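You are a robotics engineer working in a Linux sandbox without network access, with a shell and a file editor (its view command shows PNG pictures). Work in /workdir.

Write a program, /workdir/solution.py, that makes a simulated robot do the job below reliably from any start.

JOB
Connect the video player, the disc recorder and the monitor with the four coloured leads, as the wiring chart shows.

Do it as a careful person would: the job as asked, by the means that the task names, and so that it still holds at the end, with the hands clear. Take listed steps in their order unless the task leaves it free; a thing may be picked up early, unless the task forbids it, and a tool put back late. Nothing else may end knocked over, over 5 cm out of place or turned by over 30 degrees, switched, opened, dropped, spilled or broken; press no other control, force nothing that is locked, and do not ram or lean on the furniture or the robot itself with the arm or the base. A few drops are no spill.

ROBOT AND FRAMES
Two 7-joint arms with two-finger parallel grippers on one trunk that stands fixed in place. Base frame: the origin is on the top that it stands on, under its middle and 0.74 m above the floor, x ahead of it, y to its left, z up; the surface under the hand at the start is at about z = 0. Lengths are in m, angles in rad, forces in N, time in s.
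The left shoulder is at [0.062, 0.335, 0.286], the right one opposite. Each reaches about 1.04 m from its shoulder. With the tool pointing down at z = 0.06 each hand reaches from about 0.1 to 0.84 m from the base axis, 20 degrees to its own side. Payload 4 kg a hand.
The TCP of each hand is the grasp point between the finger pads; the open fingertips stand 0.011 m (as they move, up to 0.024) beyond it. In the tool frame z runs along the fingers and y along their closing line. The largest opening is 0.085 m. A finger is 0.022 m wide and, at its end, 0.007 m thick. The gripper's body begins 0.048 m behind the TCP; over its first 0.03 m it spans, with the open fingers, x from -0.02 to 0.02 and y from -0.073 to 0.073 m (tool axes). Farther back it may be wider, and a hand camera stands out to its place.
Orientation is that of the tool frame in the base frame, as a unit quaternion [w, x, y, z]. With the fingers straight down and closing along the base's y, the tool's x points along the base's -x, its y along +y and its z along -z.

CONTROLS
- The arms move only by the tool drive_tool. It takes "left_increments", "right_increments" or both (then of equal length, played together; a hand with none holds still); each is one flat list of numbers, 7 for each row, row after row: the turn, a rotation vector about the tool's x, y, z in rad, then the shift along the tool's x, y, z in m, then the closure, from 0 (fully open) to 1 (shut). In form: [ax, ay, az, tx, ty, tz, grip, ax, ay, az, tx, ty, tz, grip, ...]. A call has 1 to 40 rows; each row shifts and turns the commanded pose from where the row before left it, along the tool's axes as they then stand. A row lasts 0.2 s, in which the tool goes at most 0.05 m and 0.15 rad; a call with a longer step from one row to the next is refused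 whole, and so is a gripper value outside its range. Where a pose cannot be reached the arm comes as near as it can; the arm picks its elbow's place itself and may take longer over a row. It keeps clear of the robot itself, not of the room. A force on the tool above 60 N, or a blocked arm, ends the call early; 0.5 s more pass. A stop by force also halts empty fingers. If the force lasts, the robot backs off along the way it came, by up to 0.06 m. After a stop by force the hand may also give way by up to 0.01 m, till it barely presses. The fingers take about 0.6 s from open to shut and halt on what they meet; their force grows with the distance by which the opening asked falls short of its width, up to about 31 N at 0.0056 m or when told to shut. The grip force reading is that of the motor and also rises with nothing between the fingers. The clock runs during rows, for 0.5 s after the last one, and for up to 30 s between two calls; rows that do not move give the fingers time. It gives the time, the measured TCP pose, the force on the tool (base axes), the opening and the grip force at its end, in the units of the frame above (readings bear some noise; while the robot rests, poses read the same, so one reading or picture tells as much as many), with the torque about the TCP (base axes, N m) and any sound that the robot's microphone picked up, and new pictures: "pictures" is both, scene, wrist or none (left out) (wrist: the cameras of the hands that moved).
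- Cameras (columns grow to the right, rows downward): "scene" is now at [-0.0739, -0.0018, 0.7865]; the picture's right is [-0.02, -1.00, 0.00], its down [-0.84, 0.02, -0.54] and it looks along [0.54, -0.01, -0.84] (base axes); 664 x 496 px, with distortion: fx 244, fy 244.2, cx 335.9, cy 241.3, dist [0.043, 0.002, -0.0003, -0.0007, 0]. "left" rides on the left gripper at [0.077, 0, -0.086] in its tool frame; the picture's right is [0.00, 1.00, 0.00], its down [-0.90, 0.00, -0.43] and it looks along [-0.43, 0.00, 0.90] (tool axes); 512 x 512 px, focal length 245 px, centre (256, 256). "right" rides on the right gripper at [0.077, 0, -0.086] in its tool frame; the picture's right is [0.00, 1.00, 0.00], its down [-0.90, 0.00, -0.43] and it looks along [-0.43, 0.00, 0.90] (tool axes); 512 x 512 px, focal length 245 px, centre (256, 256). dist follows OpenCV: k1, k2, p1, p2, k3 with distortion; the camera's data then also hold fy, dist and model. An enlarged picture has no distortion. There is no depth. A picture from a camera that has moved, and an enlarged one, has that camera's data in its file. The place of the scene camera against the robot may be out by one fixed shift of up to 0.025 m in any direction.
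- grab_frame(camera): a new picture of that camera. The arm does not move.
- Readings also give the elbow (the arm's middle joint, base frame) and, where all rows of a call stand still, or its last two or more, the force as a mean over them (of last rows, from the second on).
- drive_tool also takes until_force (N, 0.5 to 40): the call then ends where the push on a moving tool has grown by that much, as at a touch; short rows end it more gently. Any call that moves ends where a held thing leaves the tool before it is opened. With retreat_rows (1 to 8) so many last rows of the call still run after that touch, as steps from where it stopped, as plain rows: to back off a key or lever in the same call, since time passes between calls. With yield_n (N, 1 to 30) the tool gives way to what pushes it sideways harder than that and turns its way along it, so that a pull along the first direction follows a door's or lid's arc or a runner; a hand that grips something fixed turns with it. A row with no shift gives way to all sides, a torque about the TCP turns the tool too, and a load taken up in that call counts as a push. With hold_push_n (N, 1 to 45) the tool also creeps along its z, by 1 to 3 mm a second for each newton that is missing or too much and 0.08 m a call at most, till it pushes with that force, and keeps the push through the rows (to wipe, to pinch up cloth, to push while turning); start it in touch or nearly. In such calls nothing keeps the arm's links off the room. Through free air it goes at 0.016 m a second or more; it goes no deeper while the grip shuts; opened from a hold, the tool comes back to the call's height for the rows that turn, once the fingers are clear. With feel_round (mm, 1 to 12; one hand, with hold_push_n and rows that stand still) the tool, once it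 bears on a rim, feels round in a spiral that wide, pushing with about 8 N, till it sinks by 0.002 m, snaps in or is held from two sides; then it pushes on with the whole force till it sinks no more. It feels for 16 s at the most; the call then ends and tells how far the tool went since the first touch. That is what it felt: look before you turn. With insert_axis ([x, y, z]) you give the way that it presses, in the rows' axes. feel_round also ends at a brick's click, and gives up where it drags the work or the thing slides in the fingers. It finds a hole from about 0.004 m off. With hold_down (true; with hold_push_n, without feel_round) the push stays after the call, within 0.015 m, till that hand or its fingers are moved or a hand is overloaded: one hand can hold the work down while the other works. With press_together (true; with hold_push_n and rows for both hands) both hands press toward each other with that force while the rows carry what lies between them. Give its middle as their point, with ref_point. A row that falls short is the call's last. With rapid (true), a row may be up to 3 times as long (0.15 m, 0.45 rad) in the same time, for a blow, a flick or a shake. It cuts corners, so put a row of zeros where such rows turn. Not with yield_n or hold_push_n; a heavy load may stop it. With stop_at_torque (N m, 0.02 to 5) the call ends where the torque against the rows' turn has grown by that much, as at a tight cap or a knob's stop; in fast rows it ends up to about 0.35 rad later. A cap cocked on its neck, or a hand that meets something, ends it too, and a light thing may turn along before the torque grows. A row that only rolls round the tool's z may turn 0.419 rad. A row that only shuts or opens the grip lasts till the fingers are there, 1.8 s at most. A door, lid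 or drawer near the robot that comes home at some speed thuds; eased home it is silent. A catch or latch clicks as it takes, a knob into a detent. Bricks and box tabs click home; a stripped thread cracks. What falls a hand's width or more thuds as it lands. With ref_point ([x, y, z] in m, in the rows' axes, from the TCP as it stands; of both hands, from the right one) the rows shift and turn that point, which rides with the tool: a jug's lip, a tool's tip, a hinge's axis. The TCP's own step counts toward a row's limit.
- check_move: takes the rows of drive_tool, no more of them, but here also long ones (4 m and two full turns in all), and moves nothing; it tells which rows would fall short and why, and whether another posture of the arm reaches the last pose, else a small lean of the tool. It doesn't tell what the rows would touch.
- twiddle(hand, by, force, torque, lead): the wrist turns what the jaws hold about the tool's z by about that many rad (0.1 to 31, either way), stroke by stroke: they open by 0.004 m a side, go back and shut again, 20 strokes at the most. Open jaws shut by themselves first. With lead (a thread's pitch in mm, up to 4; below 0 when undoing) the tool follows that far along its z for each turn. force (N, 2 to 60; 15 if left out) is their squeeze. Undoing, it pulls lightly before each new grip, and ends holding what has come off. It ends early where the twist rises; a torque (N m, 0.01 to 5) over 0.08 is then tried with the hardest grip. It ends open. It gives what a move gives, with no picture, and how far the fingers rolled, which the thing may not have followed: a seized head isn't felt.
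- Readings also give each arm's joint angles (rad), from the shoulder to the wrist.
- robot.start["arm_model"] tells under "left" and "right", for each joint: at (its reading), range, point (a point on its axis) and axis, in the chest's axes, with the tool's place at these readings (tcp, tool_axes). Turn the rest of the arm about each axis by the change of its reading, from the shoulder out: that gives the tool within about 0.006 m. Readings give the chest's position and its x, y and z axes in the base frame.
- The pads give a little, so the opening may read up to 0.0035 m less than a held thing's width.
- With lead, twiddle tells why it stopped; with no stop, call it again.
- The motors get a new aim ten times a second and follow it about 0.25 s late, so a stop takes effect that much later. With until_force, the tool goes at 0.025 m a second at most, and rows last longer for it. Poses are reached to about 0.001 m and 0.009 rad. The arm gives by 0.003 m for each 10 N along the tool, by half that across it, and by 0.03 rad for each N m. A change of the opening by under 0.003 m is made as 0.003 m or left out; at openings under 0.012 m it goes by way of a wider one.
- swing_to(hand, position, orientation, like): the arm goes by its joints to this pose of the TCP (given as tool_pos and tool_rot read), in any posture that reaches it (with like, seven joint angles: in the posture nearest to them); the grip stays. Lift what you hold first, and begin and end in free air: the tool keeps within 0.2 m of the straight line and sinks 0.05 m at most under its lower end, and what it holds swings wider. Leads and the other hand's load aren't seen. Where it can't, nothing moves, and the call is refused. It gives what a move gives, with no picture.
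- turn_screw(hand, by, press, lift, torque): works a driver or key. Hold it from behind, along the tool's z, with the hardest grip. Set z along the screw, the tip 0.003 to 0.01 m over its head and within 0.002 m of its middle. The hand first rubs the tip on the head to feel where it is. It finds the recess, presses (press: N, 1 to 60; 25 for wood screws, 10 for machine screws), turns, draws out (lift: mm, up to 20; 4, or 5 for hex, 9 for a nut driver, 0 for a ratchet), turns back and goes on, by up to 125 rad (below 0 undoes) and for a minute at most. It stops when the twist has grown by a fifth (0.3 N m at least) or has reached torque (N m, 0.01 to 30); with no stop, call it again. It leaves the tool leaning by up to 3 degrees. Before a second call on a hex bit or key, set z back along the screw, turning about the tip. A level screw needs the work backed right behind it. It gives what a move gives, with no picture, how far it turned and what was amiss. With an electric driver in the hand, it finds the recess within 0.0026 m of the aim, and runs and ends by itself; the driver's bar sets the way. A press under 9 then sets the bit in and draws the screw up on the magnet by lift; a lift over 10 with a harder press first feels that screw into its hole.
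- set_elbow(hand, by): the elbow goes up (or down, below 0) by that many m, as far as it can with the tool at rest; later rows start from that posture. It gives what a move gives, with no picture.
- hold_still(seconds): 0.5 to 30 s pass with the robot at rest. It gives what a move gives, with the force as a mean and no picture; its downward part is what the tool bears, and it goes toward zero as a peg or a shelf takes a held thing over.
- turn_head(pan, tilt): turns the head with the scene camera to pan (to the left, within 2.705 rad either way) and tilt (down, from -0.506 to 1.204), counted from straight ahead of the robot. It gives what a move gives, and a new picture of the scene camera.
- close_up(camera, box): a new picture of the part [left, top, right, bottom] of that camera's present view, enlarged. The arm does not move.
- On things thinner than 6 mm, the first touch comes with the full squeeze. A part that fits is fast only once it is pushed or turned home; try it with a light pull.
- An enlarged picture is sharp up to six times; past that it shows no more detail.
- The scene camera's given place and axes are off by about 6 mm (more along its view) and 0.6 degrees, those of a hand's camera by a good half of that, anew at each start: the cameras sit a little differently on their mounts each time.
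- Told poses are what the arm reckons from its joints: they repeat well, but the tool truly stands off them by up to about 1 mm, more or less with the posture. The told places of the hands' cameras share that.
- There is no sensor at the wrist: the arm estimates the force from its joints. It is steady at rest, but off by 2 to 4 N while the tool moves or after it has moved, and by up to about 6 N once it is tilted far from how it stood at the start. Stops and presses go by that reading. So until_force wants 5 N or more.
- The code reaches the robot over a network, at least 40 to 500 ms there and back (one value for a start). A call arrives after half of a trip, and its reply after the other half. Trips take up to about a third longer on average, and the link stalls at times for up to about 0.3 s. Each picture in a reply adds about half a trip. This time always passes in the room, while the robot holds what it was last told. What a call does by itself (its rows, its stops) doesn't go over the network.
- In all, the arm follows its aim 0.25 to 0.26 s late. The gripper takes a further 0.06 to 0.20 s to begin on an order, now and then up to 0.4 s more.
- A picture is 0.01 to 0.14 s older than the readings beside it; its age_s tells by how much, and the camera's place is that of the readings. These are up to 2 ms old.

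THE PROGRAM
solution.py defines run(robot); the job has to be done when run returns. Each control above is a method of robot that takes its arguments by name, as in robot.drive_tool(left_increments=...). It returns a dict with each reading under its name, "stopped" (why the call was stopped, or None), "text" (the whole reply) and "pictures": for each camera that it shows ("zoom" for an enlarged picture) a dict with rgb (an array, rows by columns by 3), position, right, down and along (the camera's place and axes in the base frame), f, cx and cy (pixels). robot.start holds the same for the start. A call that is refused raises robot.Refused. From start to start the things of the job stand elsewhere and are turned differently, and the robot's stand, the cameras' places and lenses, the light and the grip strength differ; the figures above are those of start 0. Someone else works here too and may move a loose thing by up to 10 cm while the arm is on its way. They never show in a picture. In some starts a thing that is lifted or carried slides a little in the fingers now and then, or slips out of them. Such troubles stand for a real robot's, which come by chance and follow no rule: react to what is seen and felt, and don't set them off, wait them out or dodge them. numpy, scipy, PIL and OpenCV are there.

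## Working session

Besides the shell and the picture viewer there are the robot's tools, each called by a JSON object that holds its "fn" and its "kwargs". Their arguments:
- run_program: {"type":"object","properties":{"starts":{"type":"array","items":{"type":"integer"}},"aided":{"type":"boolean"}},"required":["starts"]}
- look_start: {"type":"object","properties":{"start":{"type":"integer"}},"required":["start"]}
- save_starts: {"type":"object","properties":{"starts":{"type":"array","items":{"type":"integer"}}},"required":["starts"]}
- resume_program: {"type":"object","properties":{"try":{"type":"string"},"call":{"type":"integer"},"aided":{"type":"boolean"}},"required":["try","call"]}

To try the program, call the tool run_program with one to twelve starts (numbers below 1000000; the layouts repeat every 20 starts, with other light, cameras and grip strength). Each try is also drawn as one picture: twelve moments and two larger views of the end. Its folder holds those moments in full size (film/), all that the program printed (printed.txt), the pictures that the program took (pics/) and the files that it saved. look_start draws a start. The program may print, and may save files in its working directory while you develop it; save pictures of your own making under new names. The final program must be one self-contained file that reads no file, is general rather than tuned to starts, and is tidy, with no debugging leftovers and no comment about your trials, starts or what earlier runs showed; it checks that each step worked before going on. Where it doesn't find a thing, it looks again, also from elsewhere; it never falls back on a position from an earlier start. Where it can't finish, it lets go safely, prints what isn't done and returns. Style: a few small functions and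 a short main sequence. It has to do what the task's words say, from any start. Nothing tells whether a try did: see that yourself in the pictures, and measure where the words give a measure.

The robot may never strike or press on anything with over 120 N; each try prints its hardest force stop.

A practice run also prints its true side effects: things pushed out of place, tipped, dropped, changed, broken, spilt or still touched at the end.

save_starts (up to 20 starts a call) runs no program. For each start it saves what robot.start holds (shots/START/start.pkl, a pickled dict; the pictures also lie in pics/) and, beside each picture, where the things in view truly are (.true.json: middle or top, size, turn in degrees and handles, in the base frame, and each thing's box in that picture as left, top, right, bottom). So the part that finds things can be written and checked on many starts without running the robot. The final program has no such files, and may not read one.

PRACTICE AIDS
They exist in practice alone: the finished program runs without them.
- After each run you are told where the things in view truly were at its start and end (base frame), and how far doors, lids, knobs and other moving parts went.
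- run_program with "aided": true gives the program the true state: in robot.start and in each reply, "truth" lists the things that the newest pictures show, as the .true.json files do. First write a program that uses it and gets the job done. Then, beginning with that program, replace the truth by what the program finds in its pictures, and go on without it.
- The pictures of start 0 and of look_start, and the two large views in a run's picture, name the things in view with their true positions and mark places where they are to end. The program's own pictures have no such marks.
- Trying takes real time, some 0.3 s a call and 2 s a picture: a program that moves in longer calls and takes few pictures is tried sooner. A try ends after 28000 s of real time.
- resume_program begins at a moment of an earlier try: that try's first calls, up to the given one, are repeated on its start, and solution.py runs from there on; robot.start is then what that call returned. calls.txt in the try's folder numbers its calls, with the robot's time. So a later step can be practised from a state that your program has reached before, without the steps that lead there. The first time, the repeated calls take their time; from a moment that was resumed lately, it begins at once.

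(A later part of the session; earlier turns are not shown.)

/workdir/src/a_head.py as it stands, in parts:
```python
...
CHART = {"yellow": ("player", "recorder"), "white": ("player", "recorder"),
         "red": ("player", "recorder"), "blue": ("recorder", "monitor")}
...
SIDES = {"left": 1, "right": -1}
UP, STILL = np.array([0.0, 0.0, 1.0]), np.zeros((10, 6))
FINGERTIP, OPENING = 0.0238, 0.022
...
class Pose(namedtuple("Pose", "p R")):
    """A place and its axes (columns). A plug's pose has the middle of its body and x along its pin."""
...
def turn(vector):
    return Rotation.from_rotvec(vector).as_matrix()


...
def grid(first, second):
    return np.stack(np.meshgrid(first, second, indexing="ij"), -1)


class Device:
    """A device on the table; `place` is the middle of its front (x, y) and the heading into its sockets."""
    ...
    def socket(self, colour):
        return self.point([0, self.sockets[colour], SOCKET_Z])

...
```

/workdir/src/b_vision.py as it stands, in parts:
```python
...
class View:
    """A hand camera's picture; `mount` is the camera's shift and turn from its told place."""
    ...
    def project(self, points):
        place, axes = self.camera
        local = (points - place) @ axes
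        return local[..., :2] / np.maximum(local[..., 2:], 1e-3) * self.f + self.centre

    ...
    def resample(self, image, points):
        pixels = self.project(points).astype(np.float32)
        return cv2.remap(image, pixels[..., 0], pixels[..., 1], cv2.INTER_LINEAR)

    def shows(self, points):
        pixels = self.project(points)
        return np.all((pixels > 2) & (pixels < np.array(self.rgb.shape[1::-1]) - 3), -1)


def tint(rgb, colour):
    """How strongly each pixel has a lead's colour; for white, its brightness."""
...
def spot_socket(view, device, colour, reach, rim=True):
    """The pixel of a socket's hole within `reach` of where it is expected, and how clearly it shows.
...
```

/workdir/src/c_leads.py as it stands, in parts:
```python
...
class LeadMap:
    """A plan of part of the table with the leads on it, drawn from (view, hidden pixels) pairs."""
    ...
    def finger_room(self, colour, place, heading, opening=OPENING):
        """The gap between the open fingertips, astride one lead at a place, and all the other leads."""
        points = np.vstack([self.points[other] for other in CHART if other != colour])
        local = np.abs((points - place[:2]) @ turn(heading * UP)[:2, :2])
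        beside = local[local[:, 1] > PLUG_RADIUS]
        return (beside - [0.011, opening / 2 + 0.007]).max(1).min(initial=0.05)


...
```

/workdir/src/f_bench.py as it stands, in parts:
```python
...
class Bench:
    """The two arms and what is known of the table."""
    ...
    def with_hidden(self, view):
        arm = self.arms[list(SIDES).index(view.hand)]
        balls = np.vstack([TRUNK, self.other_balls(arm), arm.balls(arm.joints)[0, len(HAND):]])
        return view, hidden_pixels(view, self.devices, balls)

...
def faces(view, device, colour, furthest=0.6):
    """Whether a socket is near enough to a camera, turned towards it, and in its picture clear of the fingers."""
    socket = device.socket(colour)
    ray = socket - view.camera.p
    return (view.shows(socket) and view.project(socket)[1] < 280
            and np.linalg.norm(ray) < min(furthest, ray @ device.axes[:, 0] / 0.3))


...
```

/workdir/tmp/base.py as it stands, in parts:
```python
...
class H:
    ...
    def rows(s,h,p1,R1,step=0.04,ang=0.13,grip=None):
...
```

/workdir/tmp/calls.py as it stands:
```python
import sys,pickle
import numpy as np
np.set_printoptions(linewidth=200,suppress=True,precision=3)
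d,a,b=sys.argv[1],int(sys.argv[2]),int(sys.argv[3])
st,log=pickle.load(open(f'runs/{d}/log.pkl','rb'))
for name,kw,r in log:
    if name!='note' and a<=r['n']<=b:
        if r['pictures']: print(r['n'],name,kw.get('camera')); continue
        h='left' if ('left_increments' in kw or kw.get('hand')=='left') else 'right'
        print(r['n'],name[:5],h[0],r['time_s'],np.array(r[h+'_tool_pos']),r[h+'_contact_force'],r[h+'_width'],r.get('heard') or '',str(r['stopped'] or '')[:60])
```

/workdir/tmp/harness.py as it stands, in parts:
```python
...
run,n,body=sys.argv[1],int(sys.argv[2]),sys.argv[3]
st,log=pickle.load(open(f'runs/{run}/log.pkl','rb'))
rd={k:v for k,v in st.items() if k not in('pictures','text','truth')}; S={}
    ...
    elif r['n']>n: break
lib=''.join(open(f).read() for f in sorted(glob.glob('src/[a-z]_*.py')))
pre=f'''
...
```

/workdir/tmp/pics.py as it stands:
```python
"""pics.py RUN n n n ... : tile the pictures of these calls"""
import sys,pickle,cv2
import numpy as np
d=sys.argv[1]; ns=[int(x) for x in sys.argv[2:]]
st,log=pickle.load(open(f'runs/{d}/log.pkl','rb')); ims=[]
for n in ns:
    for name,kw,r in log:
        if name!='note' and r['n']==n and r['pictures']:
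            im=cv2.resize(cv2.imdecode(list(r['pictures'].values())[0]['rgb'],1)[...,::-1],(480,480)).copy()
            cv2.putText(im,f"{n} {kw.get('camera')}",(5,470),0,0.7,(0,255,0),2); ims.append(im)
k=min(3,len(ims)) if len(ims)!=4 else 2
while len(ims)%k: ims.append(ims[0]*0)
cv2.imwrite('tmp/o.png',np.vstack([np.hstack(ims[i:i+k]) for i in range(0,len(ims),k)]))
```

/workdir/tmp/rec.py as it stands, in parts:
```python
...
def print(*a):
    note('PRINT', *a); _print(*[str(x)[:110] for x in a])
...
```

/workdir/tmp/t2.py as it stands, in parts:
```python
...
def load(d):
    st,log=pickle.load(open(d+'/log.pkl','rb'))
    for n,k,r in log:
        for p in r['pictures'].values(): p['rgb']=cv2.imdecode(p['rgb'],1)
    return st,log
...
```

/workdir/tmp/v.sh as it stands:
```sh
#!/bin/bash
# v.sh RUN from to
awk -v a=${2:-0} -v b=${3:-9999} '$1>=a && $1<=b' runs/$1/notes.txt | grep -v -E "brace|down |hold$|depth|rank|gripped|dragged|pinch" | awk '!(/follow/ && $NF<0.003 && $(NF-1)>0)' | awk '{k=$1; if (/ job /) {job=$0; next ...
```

View /workdir/tmp/o.png

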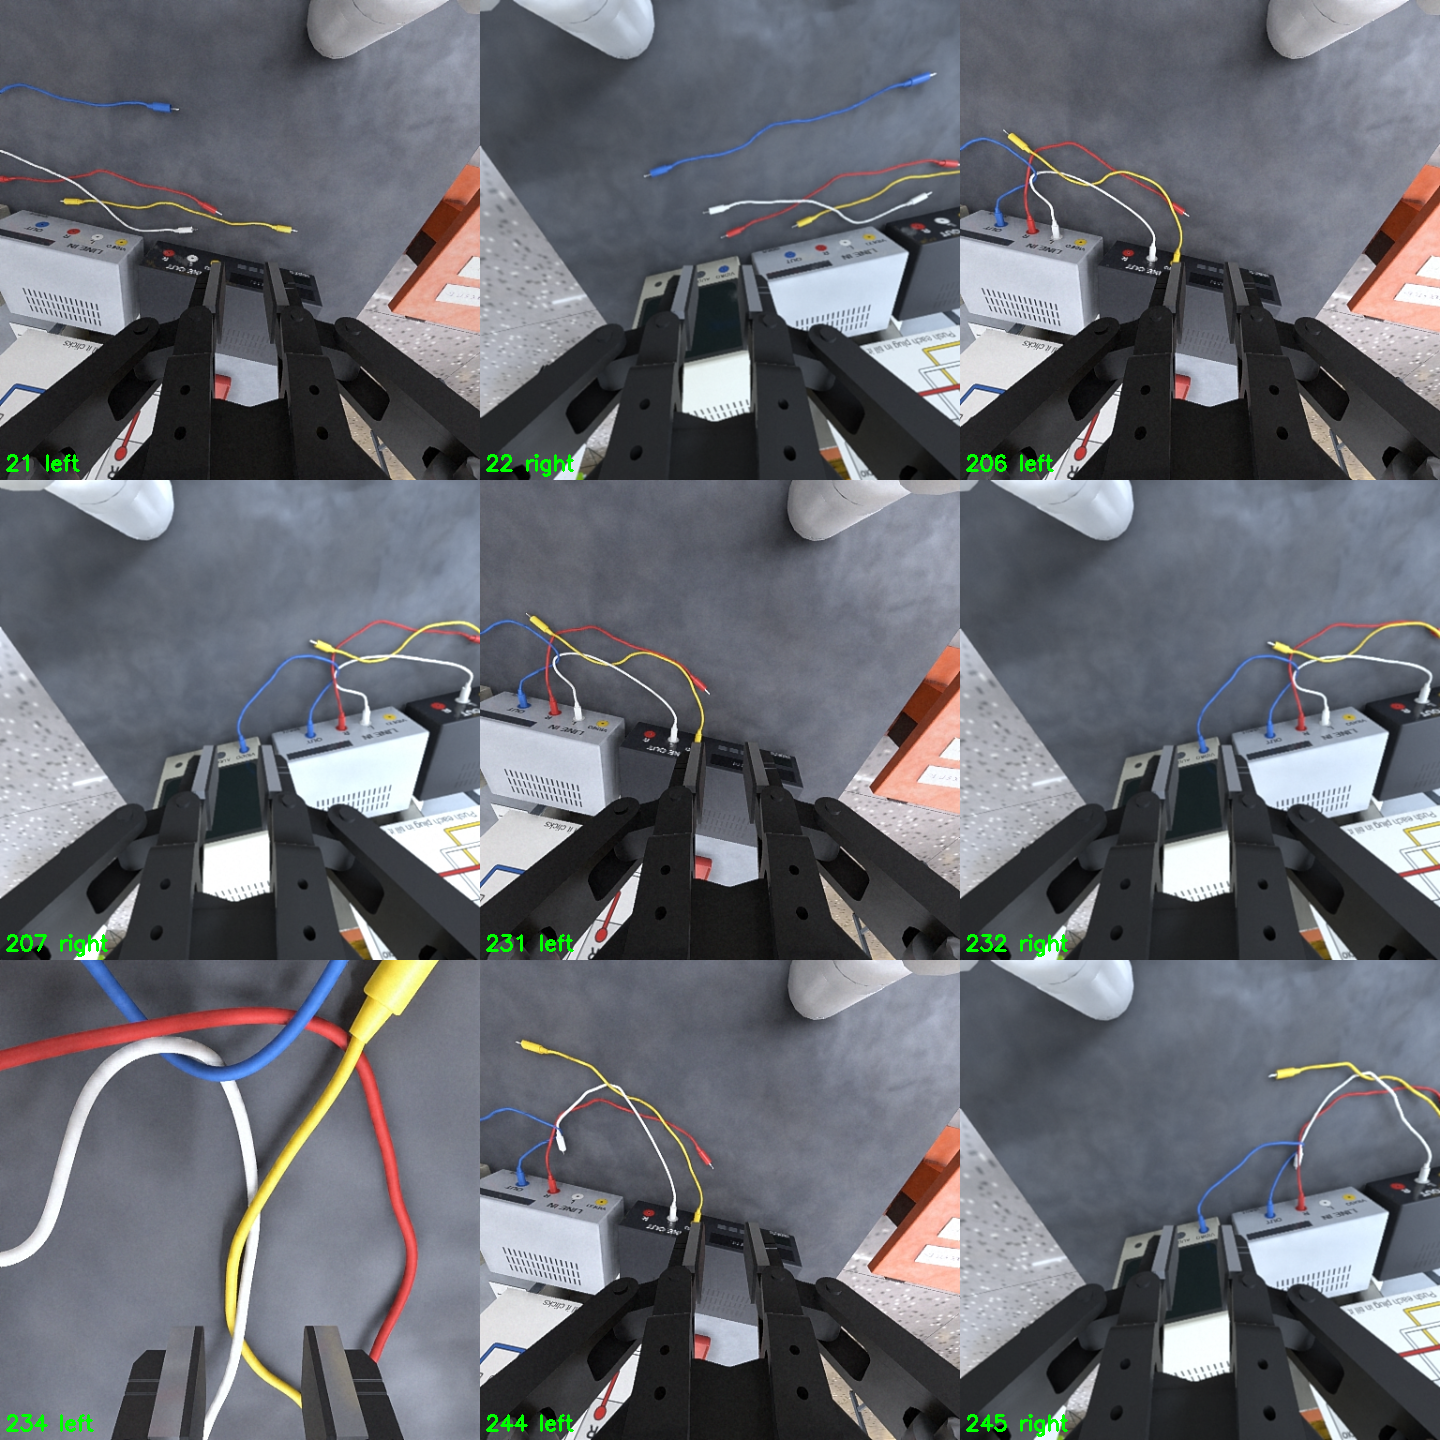

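```bash
cd /workdir && python tmp/calls.py 027_start20 233 242; for s in 20 21 22 25 26 27 28 29; do echo "== $s"; awk '$1<330' runs/027_start$s/notes.txt | grep -E " rank | drag | dragged | gripped |pop|PRINT|stuck" | awk '/ rank /{r=$0; sub(/.* rank /,"",r); next} / drag /{print "  " $1, "drag", $0 ~ /t= / ? $5 : $4, "|", r; d=1; next} d&&/gripped/{g=$NF; next} /dragged/{sub(/.*dragged/,""); print "       grip",g,"end",$0; d=0; next} /pop|PRINT|stuck/{print substr($0,1,100)}'; done
```

```text
233 swing l 439.3 [ 0.353 -0.026  0.105] [-0.2, 0.6, 0.4] 0.0216  
234 close_up left
235 drive l 440.7 [ 0.348 -0.026  0.046] [0.0, 1.0, 1.1] 0.0248  
236 drive l 441.9 [ 0.348 -0.025  0.025] [0.4, 1.8, 1.5] 0.0248  
237 drive l 443.3 [ 0.348 -0.025  0.026] [1.0, 1.3, 0.9] 0.0032  
238 drive l 444.1 [ 0.348 -0.027  0.05 ] [0.9, 1.0, -1.8] 0.0032  
239 drive l 446.4 [0.235 0.039 0.058] [16.2, 7.1, 0.2] 0.0032 pop 
240 drive l 447.6 [0.233 0.036 0.03 ] [25.1, 14.5, 5.6] 0.0032  
241 drive l 450.0 [0.24  0.041 0.031] [0.3, 0.4, 1.2] 0.0224  
242 drive l 451.4 [0.223 0.023 0.108] [0.3, 0.2, -1.4] 0.0224  
== 20
  22 drag white | rp:4.0 wp:0.0 yp:1.0 yr:1.0 wr:0.0 rr:1.0 bm:2.0 br:0.0
       grip 0.0120 end  0.0120 [2.800 -0.300 1.100]
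  63 drag yellow | rp:3.0 wp:1.7 yp:2.0 yr:1.0 wr:1.0 rr:1.0 bm:1.0
       grip 0.0120 end  0.0120 [2.900 -0.100 -0.600]
  207 drag red | rp:3.0 yr:4.7
 209 t=383.6 PRINT Setback: the red lead does not lie as it seemed
  212 drag red | rp:3.7 yr:4.7
 215 t=399.5 PRINT Setback: the red lead does not lie as it seemed
  219 drag red | rp:4.4 yr:4.7
       grip 0.0028 end  0.0024 [1.300 0.200 0.200]
  232 drag yellow | rp:5.1 yr:4.7
 239 t=446.4    [drive_tool] None | heard pop
       grip 0.0032 end  0.0032 [16 7.100 0.200]
  271 drag red | rp:5.1
       grip 0.0032 end  0.0028 [-0.700 0.700 0.900]
  318 drag yellow | rp:2.8
 320 t=596.5 PRINT Setback: the yellow lead does not lie as it seemed
== 21
  47 drag white | wp:1.0 yp:1.0 yr:1.0 wr:0.0 rr:0.0 bm:1.0 br:2.0
       grip 0.0122 end  0.0122 [0.500 -0.700 -0.500]
  136 drag yellow | yr:0.0 wr:0.7 bm:0.0 br:1.0
       grip 0.0030 end  0.0030 [1.000 0.200 -0.400]
== 22
  71 drag yellow | yp:0.0 yr:0.0 wr:0.0 rr:1.0 bm:1.0 br:1.0
       grip 0.0125 end  0.0125 [0.600 0.100 0.400]
  84 drag yellow | yp:0.7 yr:0.0 wr:0.0 rr:1.0 bm:1.0 br:1.0
       grip 0.0023 end  0.0023 [0.600 -1.300 1.400]
== 25
  22 drag yellow | rp:1.0 wp:1.0 yp:0.0 yr:0.0 wr:4.0 rr:1.0 bm:1.0 br:1.0
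       grip 0.0032 end  0.0032 [0.500 -0.600 0.700]
== 26
  46 drag white | wp:0.0 yp:1.0 yr:3.0 wr:1.0 rr:0.0 bm:2.0 br:3.0
  55 t=111.2 PRINT Setback: the right hand does not hold what it should
  59 drag white | wp:0.7 yp:1.0 yr:3.0 wr:1.0 rr:1.0 bm:1.0 br:1.0
       grip 0.0119 end  0.0119 [-0.800 -0.400 -0.600]
== 27
  46 drag white | wp:0.0 yp:0.0 yr:0.0 wr:0.0 rr:1.0 bm:1.0 br:1.0
       grip 0.0120 end  0.0120 [-0.900 0.500 -0.800]
== 28
  50 drag yellow | wp:1.0 yp:1.0 yr:0.0 wr:1.0 rr:1.0 bm:1.0 br:0.0
       grip 0.0029 end  0.0029 [1.000 -1.000 -0.700]
  196 drag blue | yr:3.7 bm:0.0
       grip 0.0120 end  0.0120 [-2.500 1.200 2.200]
  211 drag yellow | yr:0.7 bm:0.7
 213 t=396.2 PRINT Setback: the yellow lead does not lie as it seemed
  242 drag yellow | yr:4.4
       grip 0.0031 end  0.0031 [-0.500 -1.100 -0.400]
== 29
  23 drag yellow | rp:1.0 wp:1.0 yp:0.0 yr:0.0 wr:0.0 rr:1.0 bm:2.0 br:2.0
       grip 0.0120 end  0.0120 [1.900 0.400 2.000]
  221 drag blue | br:3.0
       grip 0.0032 end  0.0035 [15 26 0.100]
  236 drag blue | br:0.7
 237 t=522.8    [swing_to] None | heard pop, thud
 238 t=525.9 PRINT Setback: the right arm was stopped on its way
  242 drag blue | bm:0.7 br:4.4
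 244 t=548.5 PRINT Setback: the right arm was stopped on its way
  248 drag blue | bm:1.4 br:4.4
 250 t=575.2 PRINT Setback: the right arm was stopped on its way
  254 drag blue | bm:2.1 br:4.4
 256 t=602.8 PRINT Setback: the right arm was stopped on its way
  260 drag blue | bm:2.8 br:4.4
       grip 0.0019 end  0.0019 [30 -26 -7.400]
 288 t=673.2 PRINT Setback: the left arm was stopped on its way
 306 t=708.2 PRINT Setback: the left arm was stopped on its way
  310 drag blue | bm:3.5 br:5.8
 318 t=736.1 PRINT Setback: the fingers did not get down to the table
  323 drag blue | bm:4.2 br:5.8
```

```bash
cd /workdir && bash tmp/v.sh 027_start29 20 240 110 | grep -E "job|drag"; python tmp/pics.py 027_start29 22 23 220 221 223 236
```

```text
  23 t= 44.6 drag yellow right 0.477 plug [0.383 0.416] 86 at [0.379 0.408] 45 0.350 [-0.0300 -0.0600] -0.700
  38 t= 80.8 job white recorder right -1.500 0.200 0.0000 [0.285 -0.0075] -85 0.900
  64 t=131.2 job white player right 1.991 0.450 0.0000 [0.285 0.418] 86 1.400
  91 t=196.0 job yellow player right 0.115 0.450 0.250 [0.372 0.378] 34 0.600
 116 t=247.6 job red player right -0.706 0.450 0.0000 [0.206 0.261] 80 0.900
 143 t=298.6 job yellow recorder left -1.789 0.200 0.0000 [0.342 -0.0105] -62 0.700
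 170 t=354.3 job red recorder right -0.535 0.330 0.0000 [0.143 -0.0810] -114 1.300
 196 t=405.9 job blue monitor right 0.125 0.450 -0.250 [0.225 -0.0405] -96 0.900
 221 t=453.7 drag blue right -0.807 plug [0.217 0.198] 97 at [0.243 0.0802] -60 0.150 [0.0000 -0.120] 0.0000
 236 t=490.9 drag blue right 2.428 plug [0.383 -0.376] 29 at [0.324 -0.403] 165 0.150 [-0.0600 0.0300] 0.0000
```

View /workdir/tmp/o.png

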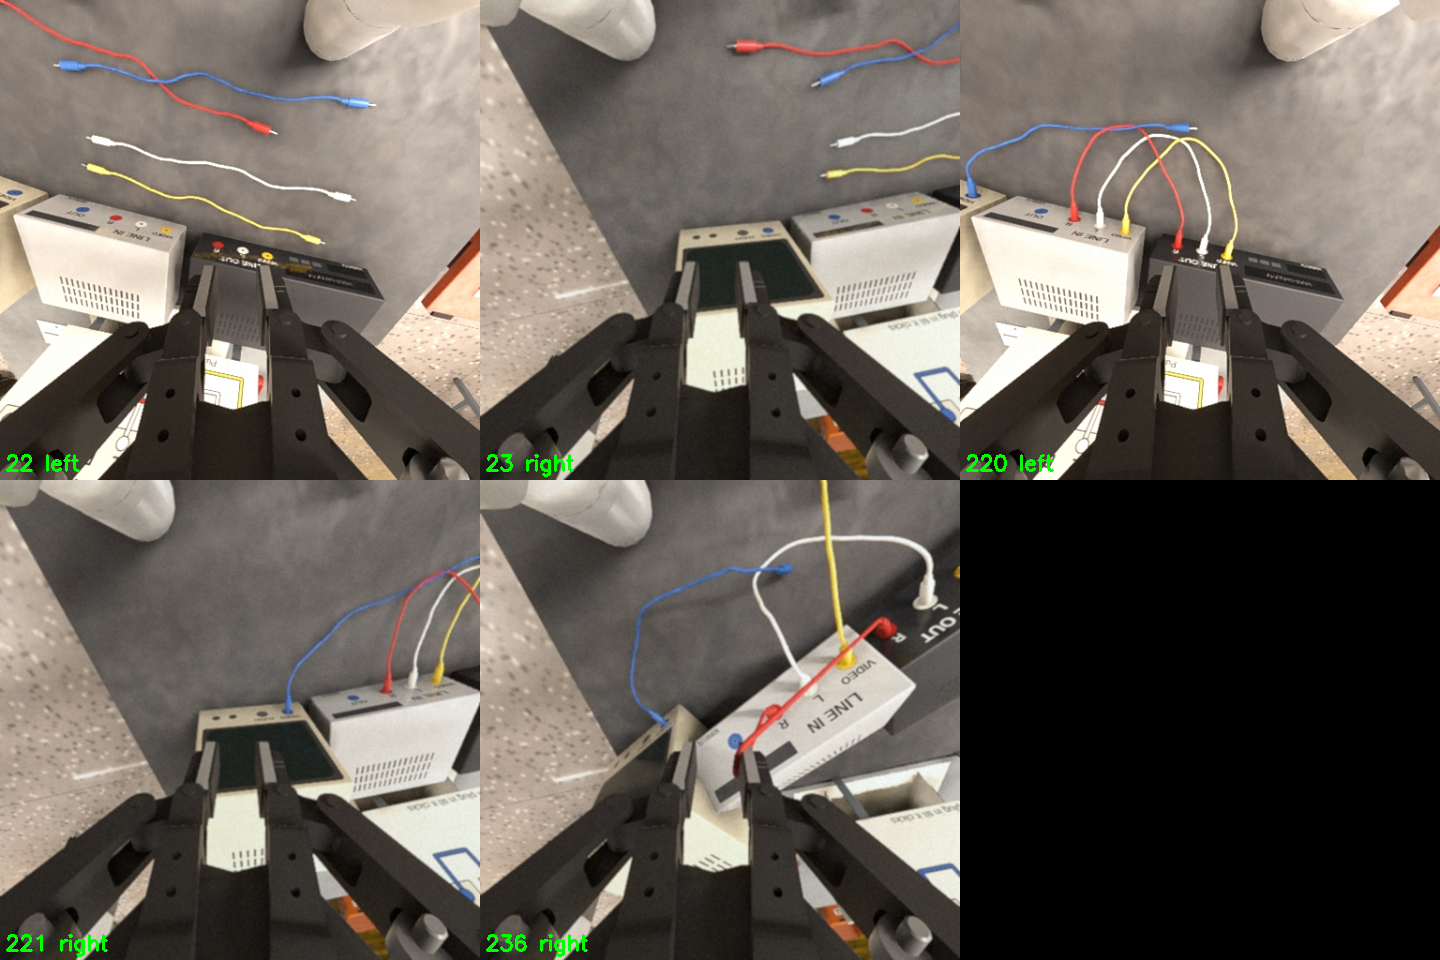

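```bash
cd /workdir && cat > tmp/rp.py <<'EOF'
"""replay helper: walk(run) yields (bench, name, kw, reply) with bench state rebuilt from the log"""
import pickle,sys,time,json,glob,os
exec(''.join(open(f).read() for f in sorted(glob.glob('src/[a-z]_*.py'))))
def note(*a,**k): pass
np.set_printoptions(linewidth=200,suppress=True,precision=3)
class FakeRobot:
    def __init__(s,st): s.start=st
def walk(run,upto=10**9):
    st,log=pickle.load(open(f'runs/{run}/log.pkl','rb'))
    b=Bench(FakeRobot(st)); job=None; b.n=0
    sv=[kw['args'] for name,kw,r in log if name=='note' and kw['args'][0]=='survey']
    if sv:
        b.devices={n:Device(n,p) for n,p in sv[0][4].items()}
        for a,m in zip(b.arms,sv[0][5]): a.mount[:]=m
    for name,kw,r in log:
        if name=='note':
            a=kw['args']
            if a[0]=='job': job=(a[1],a[2])
            if a[0]=='push' and a[1] and 'snap' in a[1]: b.devices[job[1]].filled.add(job[0])
        else:
            b.n=r['n']
            if b.n>upto: return
            b.arms[0].readings.update({k:v for k,v in r.items() if k!='pictures'})
        yield b,name,kw,r
def view_of(b,kw,r):
    p=dict(list(r['pictures'].values())[0]); p['rgb']=cv2.imdecode(p['rgb'],1)
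    h=kw['camera']; return View(p,h,b.arms[list(SIDES).index(h)].mount)
GOOD={f'027_start{s}':10**9 for s in (21,22,23,24,25,26,27,28,32)}
GOOD.update({'027_start20':236,'027_start29':226,'019_start33':10**9,'019_start35':10**9})
COL={'yellow':(0,255,255),'red':(0,0,255),'blue':(255,80,0),'white':(255,255,255)}
def draw(M):
    im=np.clip(sum(M.leads[c][...,None]*np.array(COL[c]) for c in COL)+M.unseen[...,None]*np.array([0,50,0]),0,255).astype(np.uint8)
    return np.ascontiguousarray(im[::-1,::-1])
def tile(ims,k,out='tmp/o.png'):
    ims=list(ims)
    while len(ims)%k: ims.append(ims[0]*0)
    cv2.imwrite(out,np.vstack([np.hstack(ims[i:i+k]) for i in range(0,len(ims),k)]))
EOF
cat > tmp/e1.py <<'EOF'
exec(open('tmp/rp.py').read())
def strict(M,colour,place,heading,opening=OPENING):
    points=np.vstack([M.points[o] for o in CHART if o!=colour])
    local=np.abs((points-place[:2])@turn(heading*UP)[:2,:2])
    return (local-[0.011,opening/2+0.007]).max(1).min(initial=0.05)
n=0;ims=[]
for run,upto in GOOD.items():
    drag=None
    for b,name,kw,r in walk(run,upto):
        if name=='close_up': last=(kw,r); 
        if name=='note' and kw['args'][0]=='drag': drag=kw['args']
        if name=='note' and kw['args'][0] in('hover','pinch'):
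            v=view_of(b,*last)
            if kw['args'][0]=='hover':
                plug=Pose(*kw['plug']); c=kw['colour']; place,h,o=plug.p,plug.heading,OPENING
            else:
                c=drag[1]; place=np.append(drag[8],0)+kw['args'][1]; h=np.radians(drag[9]); o=kw['args'][2]
            M=LeadMap([b.with_hidden(v)],place,(0.07,0.07),0.0005)
            a,s=M.finger_room(c,place,h,o),strict(M,c,place,h,o); n+=1
            if s<0.002 or kw['args'][0]=='pinch': print(run,b.n,kw['args'][0],c,'%.4f %.4f open %.4f'%(a,s,o))
print(n)
EOF
python tmp/e1.py
```

```text
027_start21 49 pinch white 0.0500 0.0500 open 0.0349
027_start21 138 pinch yellow 0.0305 0.0305 open 0.0230
027_start22 73 pinch yellow 0.0253 0.0253 open 0.0236
027_start22 86 pinch yellow 0.0325 0.0325 open 0.0144
027_start23 131 hover yellow 0.0500 -0.0032 open 0.0220
027_start25 25 pinch yellow 0.0087 0.0087 open 0.0372
027_start25 114 hover red -0.0006 -0.0006 open 0.0220
027_start26 50 pinch white 0.0342 0.0320 open 0.0432
027_start26 62 pinch white 0.0468 0.0468 open 0.0382
027_start26 76 hover yellow 0.0003 0.0003 open 0.0220
027_start27 49 pinch white 0.0500 0.0500 open 0.0409
027_start28 53 pinch yellow 0.0309 0.0309 open 0.0133
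027_start28 199 pinch blue 0.0500 0.0062 open 0.0198
027_start28 244 pinch yellow 0.0193 0.0193 open 0.0155
027_start20 25 pinch white 0.0209 0.0209 open 0.0381
027_start20 65 pinch yellow 0.0077 0.0077 open 0.0356
027_start20 221 pinch red 0.0144 0.0144 open 0.0133
027_start20 234 pinch yellow 0.0125 -0.0045 open 0.0250
027_start29 26 pinch yellow 0.0084 0.0084 open 0.0381
027_start29 224 pinch blue 0.0179 -0.0110 open 0.0205
019_start33 54 pinch yellow 0.0357 0.0357 open 0.0335
019_start33 69 pinch yellow 0.0114 0.0114 open 0.0376
019_start33 139 pinch blue 0.0310 0.0310 open 0.0130
019_start33 233 pinch blue 0.0500 0.0029 open 0.0208
019_start33 248 pinch blue 0.0153 0.0109 open 0.0250
019_start33 316 pinch red 0.0202 0.0183 open 0.0226
019_start35 161 pinch blue 0.0500 0.0090 open 0.0217
126
```

```bash
cd /workdir && cat > tmp/e2.py <<'EOF'
exec(open('tmp/rp.py').read())
from collections import defaultdict
D=defaultdict(list); rows=[]
for run,upto in GOOD.items():
    begun=False
    for b,name,kw,r in walk(run,upto):
        if name=='note' and kw['args'][0]=='survey': begun=True
        if name=='grab_frame' and begun:
            v=view_of(b,kw,r)
            for d in b.devices.values():
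                for c in d.sockets:
                    if c=='grey': continue
                    f=faces(v,d,c)
                    if f:
                        q=spot_socket(v,d,c,0.005)[1]
                        D[d.name,c,kw['camera'],c in d.filled].append(q); rows.append((run,b.n,d.name,c,kw['camera'],c in d.filled,q,v.project(d.socket(c))))
for k in sorted(D): print(k,len(D[k]),np.percentile(D[k],[0,5,25,50,75,95,100]))
pickle.dump(rows,open('tmp/holes.pkl','wb'))
EOF
python tmp/e2.py
```

```text
('monitor', 'blue', 'right', False) 60 [0.429 0.452 0.468 0.575 0.666 0.808 0.894]
('monitor', 'blue', 'right', True) 18 [-0.076 -0.067 -0.04  -0.004  0.136  0.245  0.277]
('player', 'red', 'left', False) 50 [-0.262 -0.152  0.     0.283  0.325  0.463  0.515]
('player', 'red', 'left', True) 81 [-0.162 -0.145 -0.116 -0.089 -0.055 -0.029  0.023]
('player', 'red', 'right', False) 18 [0.    0.    0.    0.    0.    0.295 0.429]
('player', 'red', 'right', True) 17 [-0.224 -0.181 -0.164 -0.114 -0.1   -0.048  0.   ]
('player', 'white', 'left', False) 44 [0.    0.064 0.569 0.915 1.053 1.301 1.322]
('player', 'white', 'left', True) 87 [-0.066  0.     0.02   0.105  0.286  0.472  0.517]
('player', 'white', 'right', False) 3 [0.    0.133 0.665 1.33  1.348 1.362 1.366]
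('player', 'white', 'right', True) 23 [ 0.     0.    -0.     0.     0.269  0.332  0.337]
('player', 'yellow', 'left', False) 58 [-0.42   0.     0.505  0.675  0.766  0.815  0.852]
('player', 'yellow', 'left', True) 61 [-0.265 -0.202  0.     0.118  0.145  0.191  0.212]
('player', 'yellow', 'right', False) 4 [0. 0. 0. 0. 0. 0. 0.]
('player', 'yellow', 'right', True) 12 [ 0. -0. -0. -0.  0.  0.  0.]
('recorder', 'blue', 'left', False) 20 [ 0.    -0.     0.     0.553  0.605  0.615  0.637]
('recorder', 'blue', 'left', True) 11 [-0.094 -0.093 -0.088 -0.08  -0.076 -0.049 -0.037]
('recorder', 'blue', 'right', False) 97 [0.349 0.366 0.403 0.546 0.691 0.835 0.868]
('recorder', 'blue', 'right', True) 43 [-0.15  -0.123 -0.048 -0.001  0.058  0.13   0.142]
('recorder', 'red', 'left', False) 63 [0.    0.    0.38  0.531 0.562 0.619 0.72 ]
('recorder', 'red', 'left', True) 51 [-0.041 -0.027  0.     0.02   0.05   0.081  0.088]
('recorder', 'red', 'right', False) 77 [0.    0.348 0.389 0.508 0.572 0.798 0.817]
('recorder', 'red', 'right', True) 63 [-0.08  -0.063  0.025  0.066  0.093  0.183  0.258]
('recorder', 'white', 'left', False) 65 [0.    0.138 0.244 0.457 0.515 0.624 0.698]
('recorder', 'white', 'left', True) 65 [-0.33  -0.302 -0.213 -0.159 -0.034  0.138  0.145]
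('recorder', 'white', 'right', False) 69 [0.    0.086 0.299 0.467 0.656 0.798 0.822]
('recorder', 'white', 'right', True) 71 [-0.33  -0.298 -0.266 -0.237 -0.124 -0.     0.   ]
('recorder', 'yellow', 'left', False) 82 [0.    0.01  0.286 0.379 0.399 0.531 0.541]
('recorder', 'yellow', 'left', True) 58 [-0.196 -0.147 -0.106 -0.079 -0.024  0.02   0.062]
('recorder', 'yellow', 'right', False) 80 [0.    0.    0.263 0.337 0.467 0.554 0.583]
('recorder', 'yellow', 'right', True) 51 [-0.181 -0.155 -0.114 -0.082 -0.    -0.     0.015]
```

```bash
cd /workdir && cat > tmp/e3.py <<'EOF'
exec(open('tmp/rp.py').read())
from collections import defaultdict
def presence(view,device,colour):
    seat=device.seat(colour)
    along=np.linspace(-0.024,0.002,8) if colour!='white' else np.linspace(-0.028,-0.010,6)
    pts=seat.p+grid(along,np.linspace(-0.014,0.014,15))@seat.R.T[:2]
    px=view.project(pts)
    if not view.shows(pts).all() or px[...,1].max()>262 : return None
    t=tint(view.resample(view.rgb,pts),colour)
    mid=t[:,5:10].max(1)
    if colour=='white':
        side=np.maximum(t[:,:3].min(1),t[:,-3:].min(1))
        return np.median((mid-side)/mid)
    return np.sort(mid)[1]
D=defaultdict(list); rows=[]
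for run,upto in GOOD.items():
    begun=False
    for b,name,kw,r in walk(run,upto):
        if name=='note' and kw['args'][0]=='survey': begun=True
        if name=='grab_frame' and begun:
            v=view_of(b,kw,r)
            for d in b.devices.values():
                for c in d.sockets:
                    if c=='grey': continue
                    q=presence(v,d,c)
                    if q is not None:
                        D[d.name,c,kw['camera'],c in d.filled].append(q); rows.append((run,b.n,d.name,c,kw['camera'],c in d.filled,q,v.project(d.socket(c))))
for k in sorted(D): print(k,len(D[k]),np.percentile(D[k],[0,5,25,50,75,95,100]))
pickle.dump(rows,open('tmp/pres.pkl','wb'))
EOF
python tmp/e3.py
```

```text
('monitor', 'blue', 'left', False) 12 [-0.138 -0.137 -0.136 -0.135 -0.134 -0.13  -0.129]
('monitor', 'blue', 'left', True) 3 [0.524 0.525 0.527 0.531 0.531 0.531 0.531]
('monitor', 'blue', 'right', False) 45 [-0.112 -0.112 -0.103 -0.087 -0.044 -0.033 -0.029]
('monitor', 'blue', 'right', True) 11 [0.504 0.504 0.507 0.514 0.519 0.524 0.526]
('player', 'red', 'left', False) 37 [-0.128 -0.122 -0.028 -0.016 -0.001  0.008  0.01 ]
('player', 'red', 'left', True) 67 [0.474 0.487 0.501 0.513 0.523 0.533 0.547]
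('player', 'red', 'right', False) 45 [-0.183 -0.089 -0.07  -0.027 -0.022 -0.012 -0.008]
('player', 'red', 'right', True) 77 [0.486 0.506 0.524 0.535 0.546 0.561 0.568]
('player', 'white', 'left', False) 27 [-0.034 -0.017  0.001  0.02   0.027  0.051  0.074]
('player', 'white', 'left', True) 81 [0.546 0.578 0.617 0.699 0.728 0.813 0.825]
('player', 'white', 'right', False) 24 [-0.013  0.001  0.01   0.022  0.036  0.046  0.054]
('player', 'white', 'right', True) 32 [0.513 0.549 0.576 0.621 0.702 0.735 0.754]
('player', 'yellow', 'left', False) 23 [-0.039 -0.035 -0.025 -0.014 -0.     0.008  0.01 ]
('player', 'yellow', 'left', True) 36 [0.403 0.404 0.425 0.45  0.463 0.473 0.484]
('player', 'yellow', 'right', False) 11 [-0.035 -0.03  -0.023 -0.018 -0.009 -0.004 -0.001]
('player', 'yellow', 'right', True) 15 [0.402 0.403 0.421 0.453 0.465 0.528 0.537]
('recorder', 'blue', 'left', False) 77 [-0.007 -0.006  0.     0.006  0.015  0.054  0.071]
('recorder', 'blue', 'left', True) 37 [0.504 0.515 0.524 0.534 0.543 0.564 0.581]
('recorder', 'blue', 'right', False) 66 [-0.006  0.003  0.011  0.018  0.024  0.033  0.035]
('recorder', 'blue', 'right', True) 23 [0.49  0.5   0.504 0.514 0.528 0.54  0.548]
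('recorder', 'red', 'left', False) 68 [-0.053 -0.028 -0.015 -0.009 -0.005  0.003  0.011]
('recorder', 'red', 'left', True) 56 [0.421 0.484 0.512 0.523 0.534 0.553 0.557]
('recorder', 'red', 'right', False) 77 [-0.047 -0.037 -0.019 -0.017 -0.012 -0.006 -0.   ]
('recorder', 'red', 'right', True) 63 [0.476 0.488 0.52  0.53  0.539 0.552 0.569]
('recorder', 'white', 'left', False) 69 [-0.097 -0.063 -0.025  0.011  0.028  0.07   0.189]
('recorder', 'white', 'left', True) 71 [0.581 0.597 0.627 0.71  0.726 0.77  0.797]
('recorder', 'white', 'right', False) 69 [-0.038 -0.017 -0.009  0.003  0.021  0.062  0.073]
('recorder', 'white', 'right', True) 71 [0.607 0.622 0.645 0.677 0.704 0.774 0.802]
('recorder', 'yellow', 'left', False) 82 [-0.064 -0.032 -0.017 -0.006  0.001  0.01   0.012]
('recorder', 'yellow', 'left', True) 58 [0.284 0.392 0.427 0.455 0.49  0.518 0.546]
('recorder', 'yellow', 'right', False) 82 [-0.047 -0.045 -0.029 -0.023 -0.012 -0.006  0.273]
('recorder', 'yellow', 'right', True) 58 [0.416 0.434 0.476 0.495 0.511 0.525 0.543]
```

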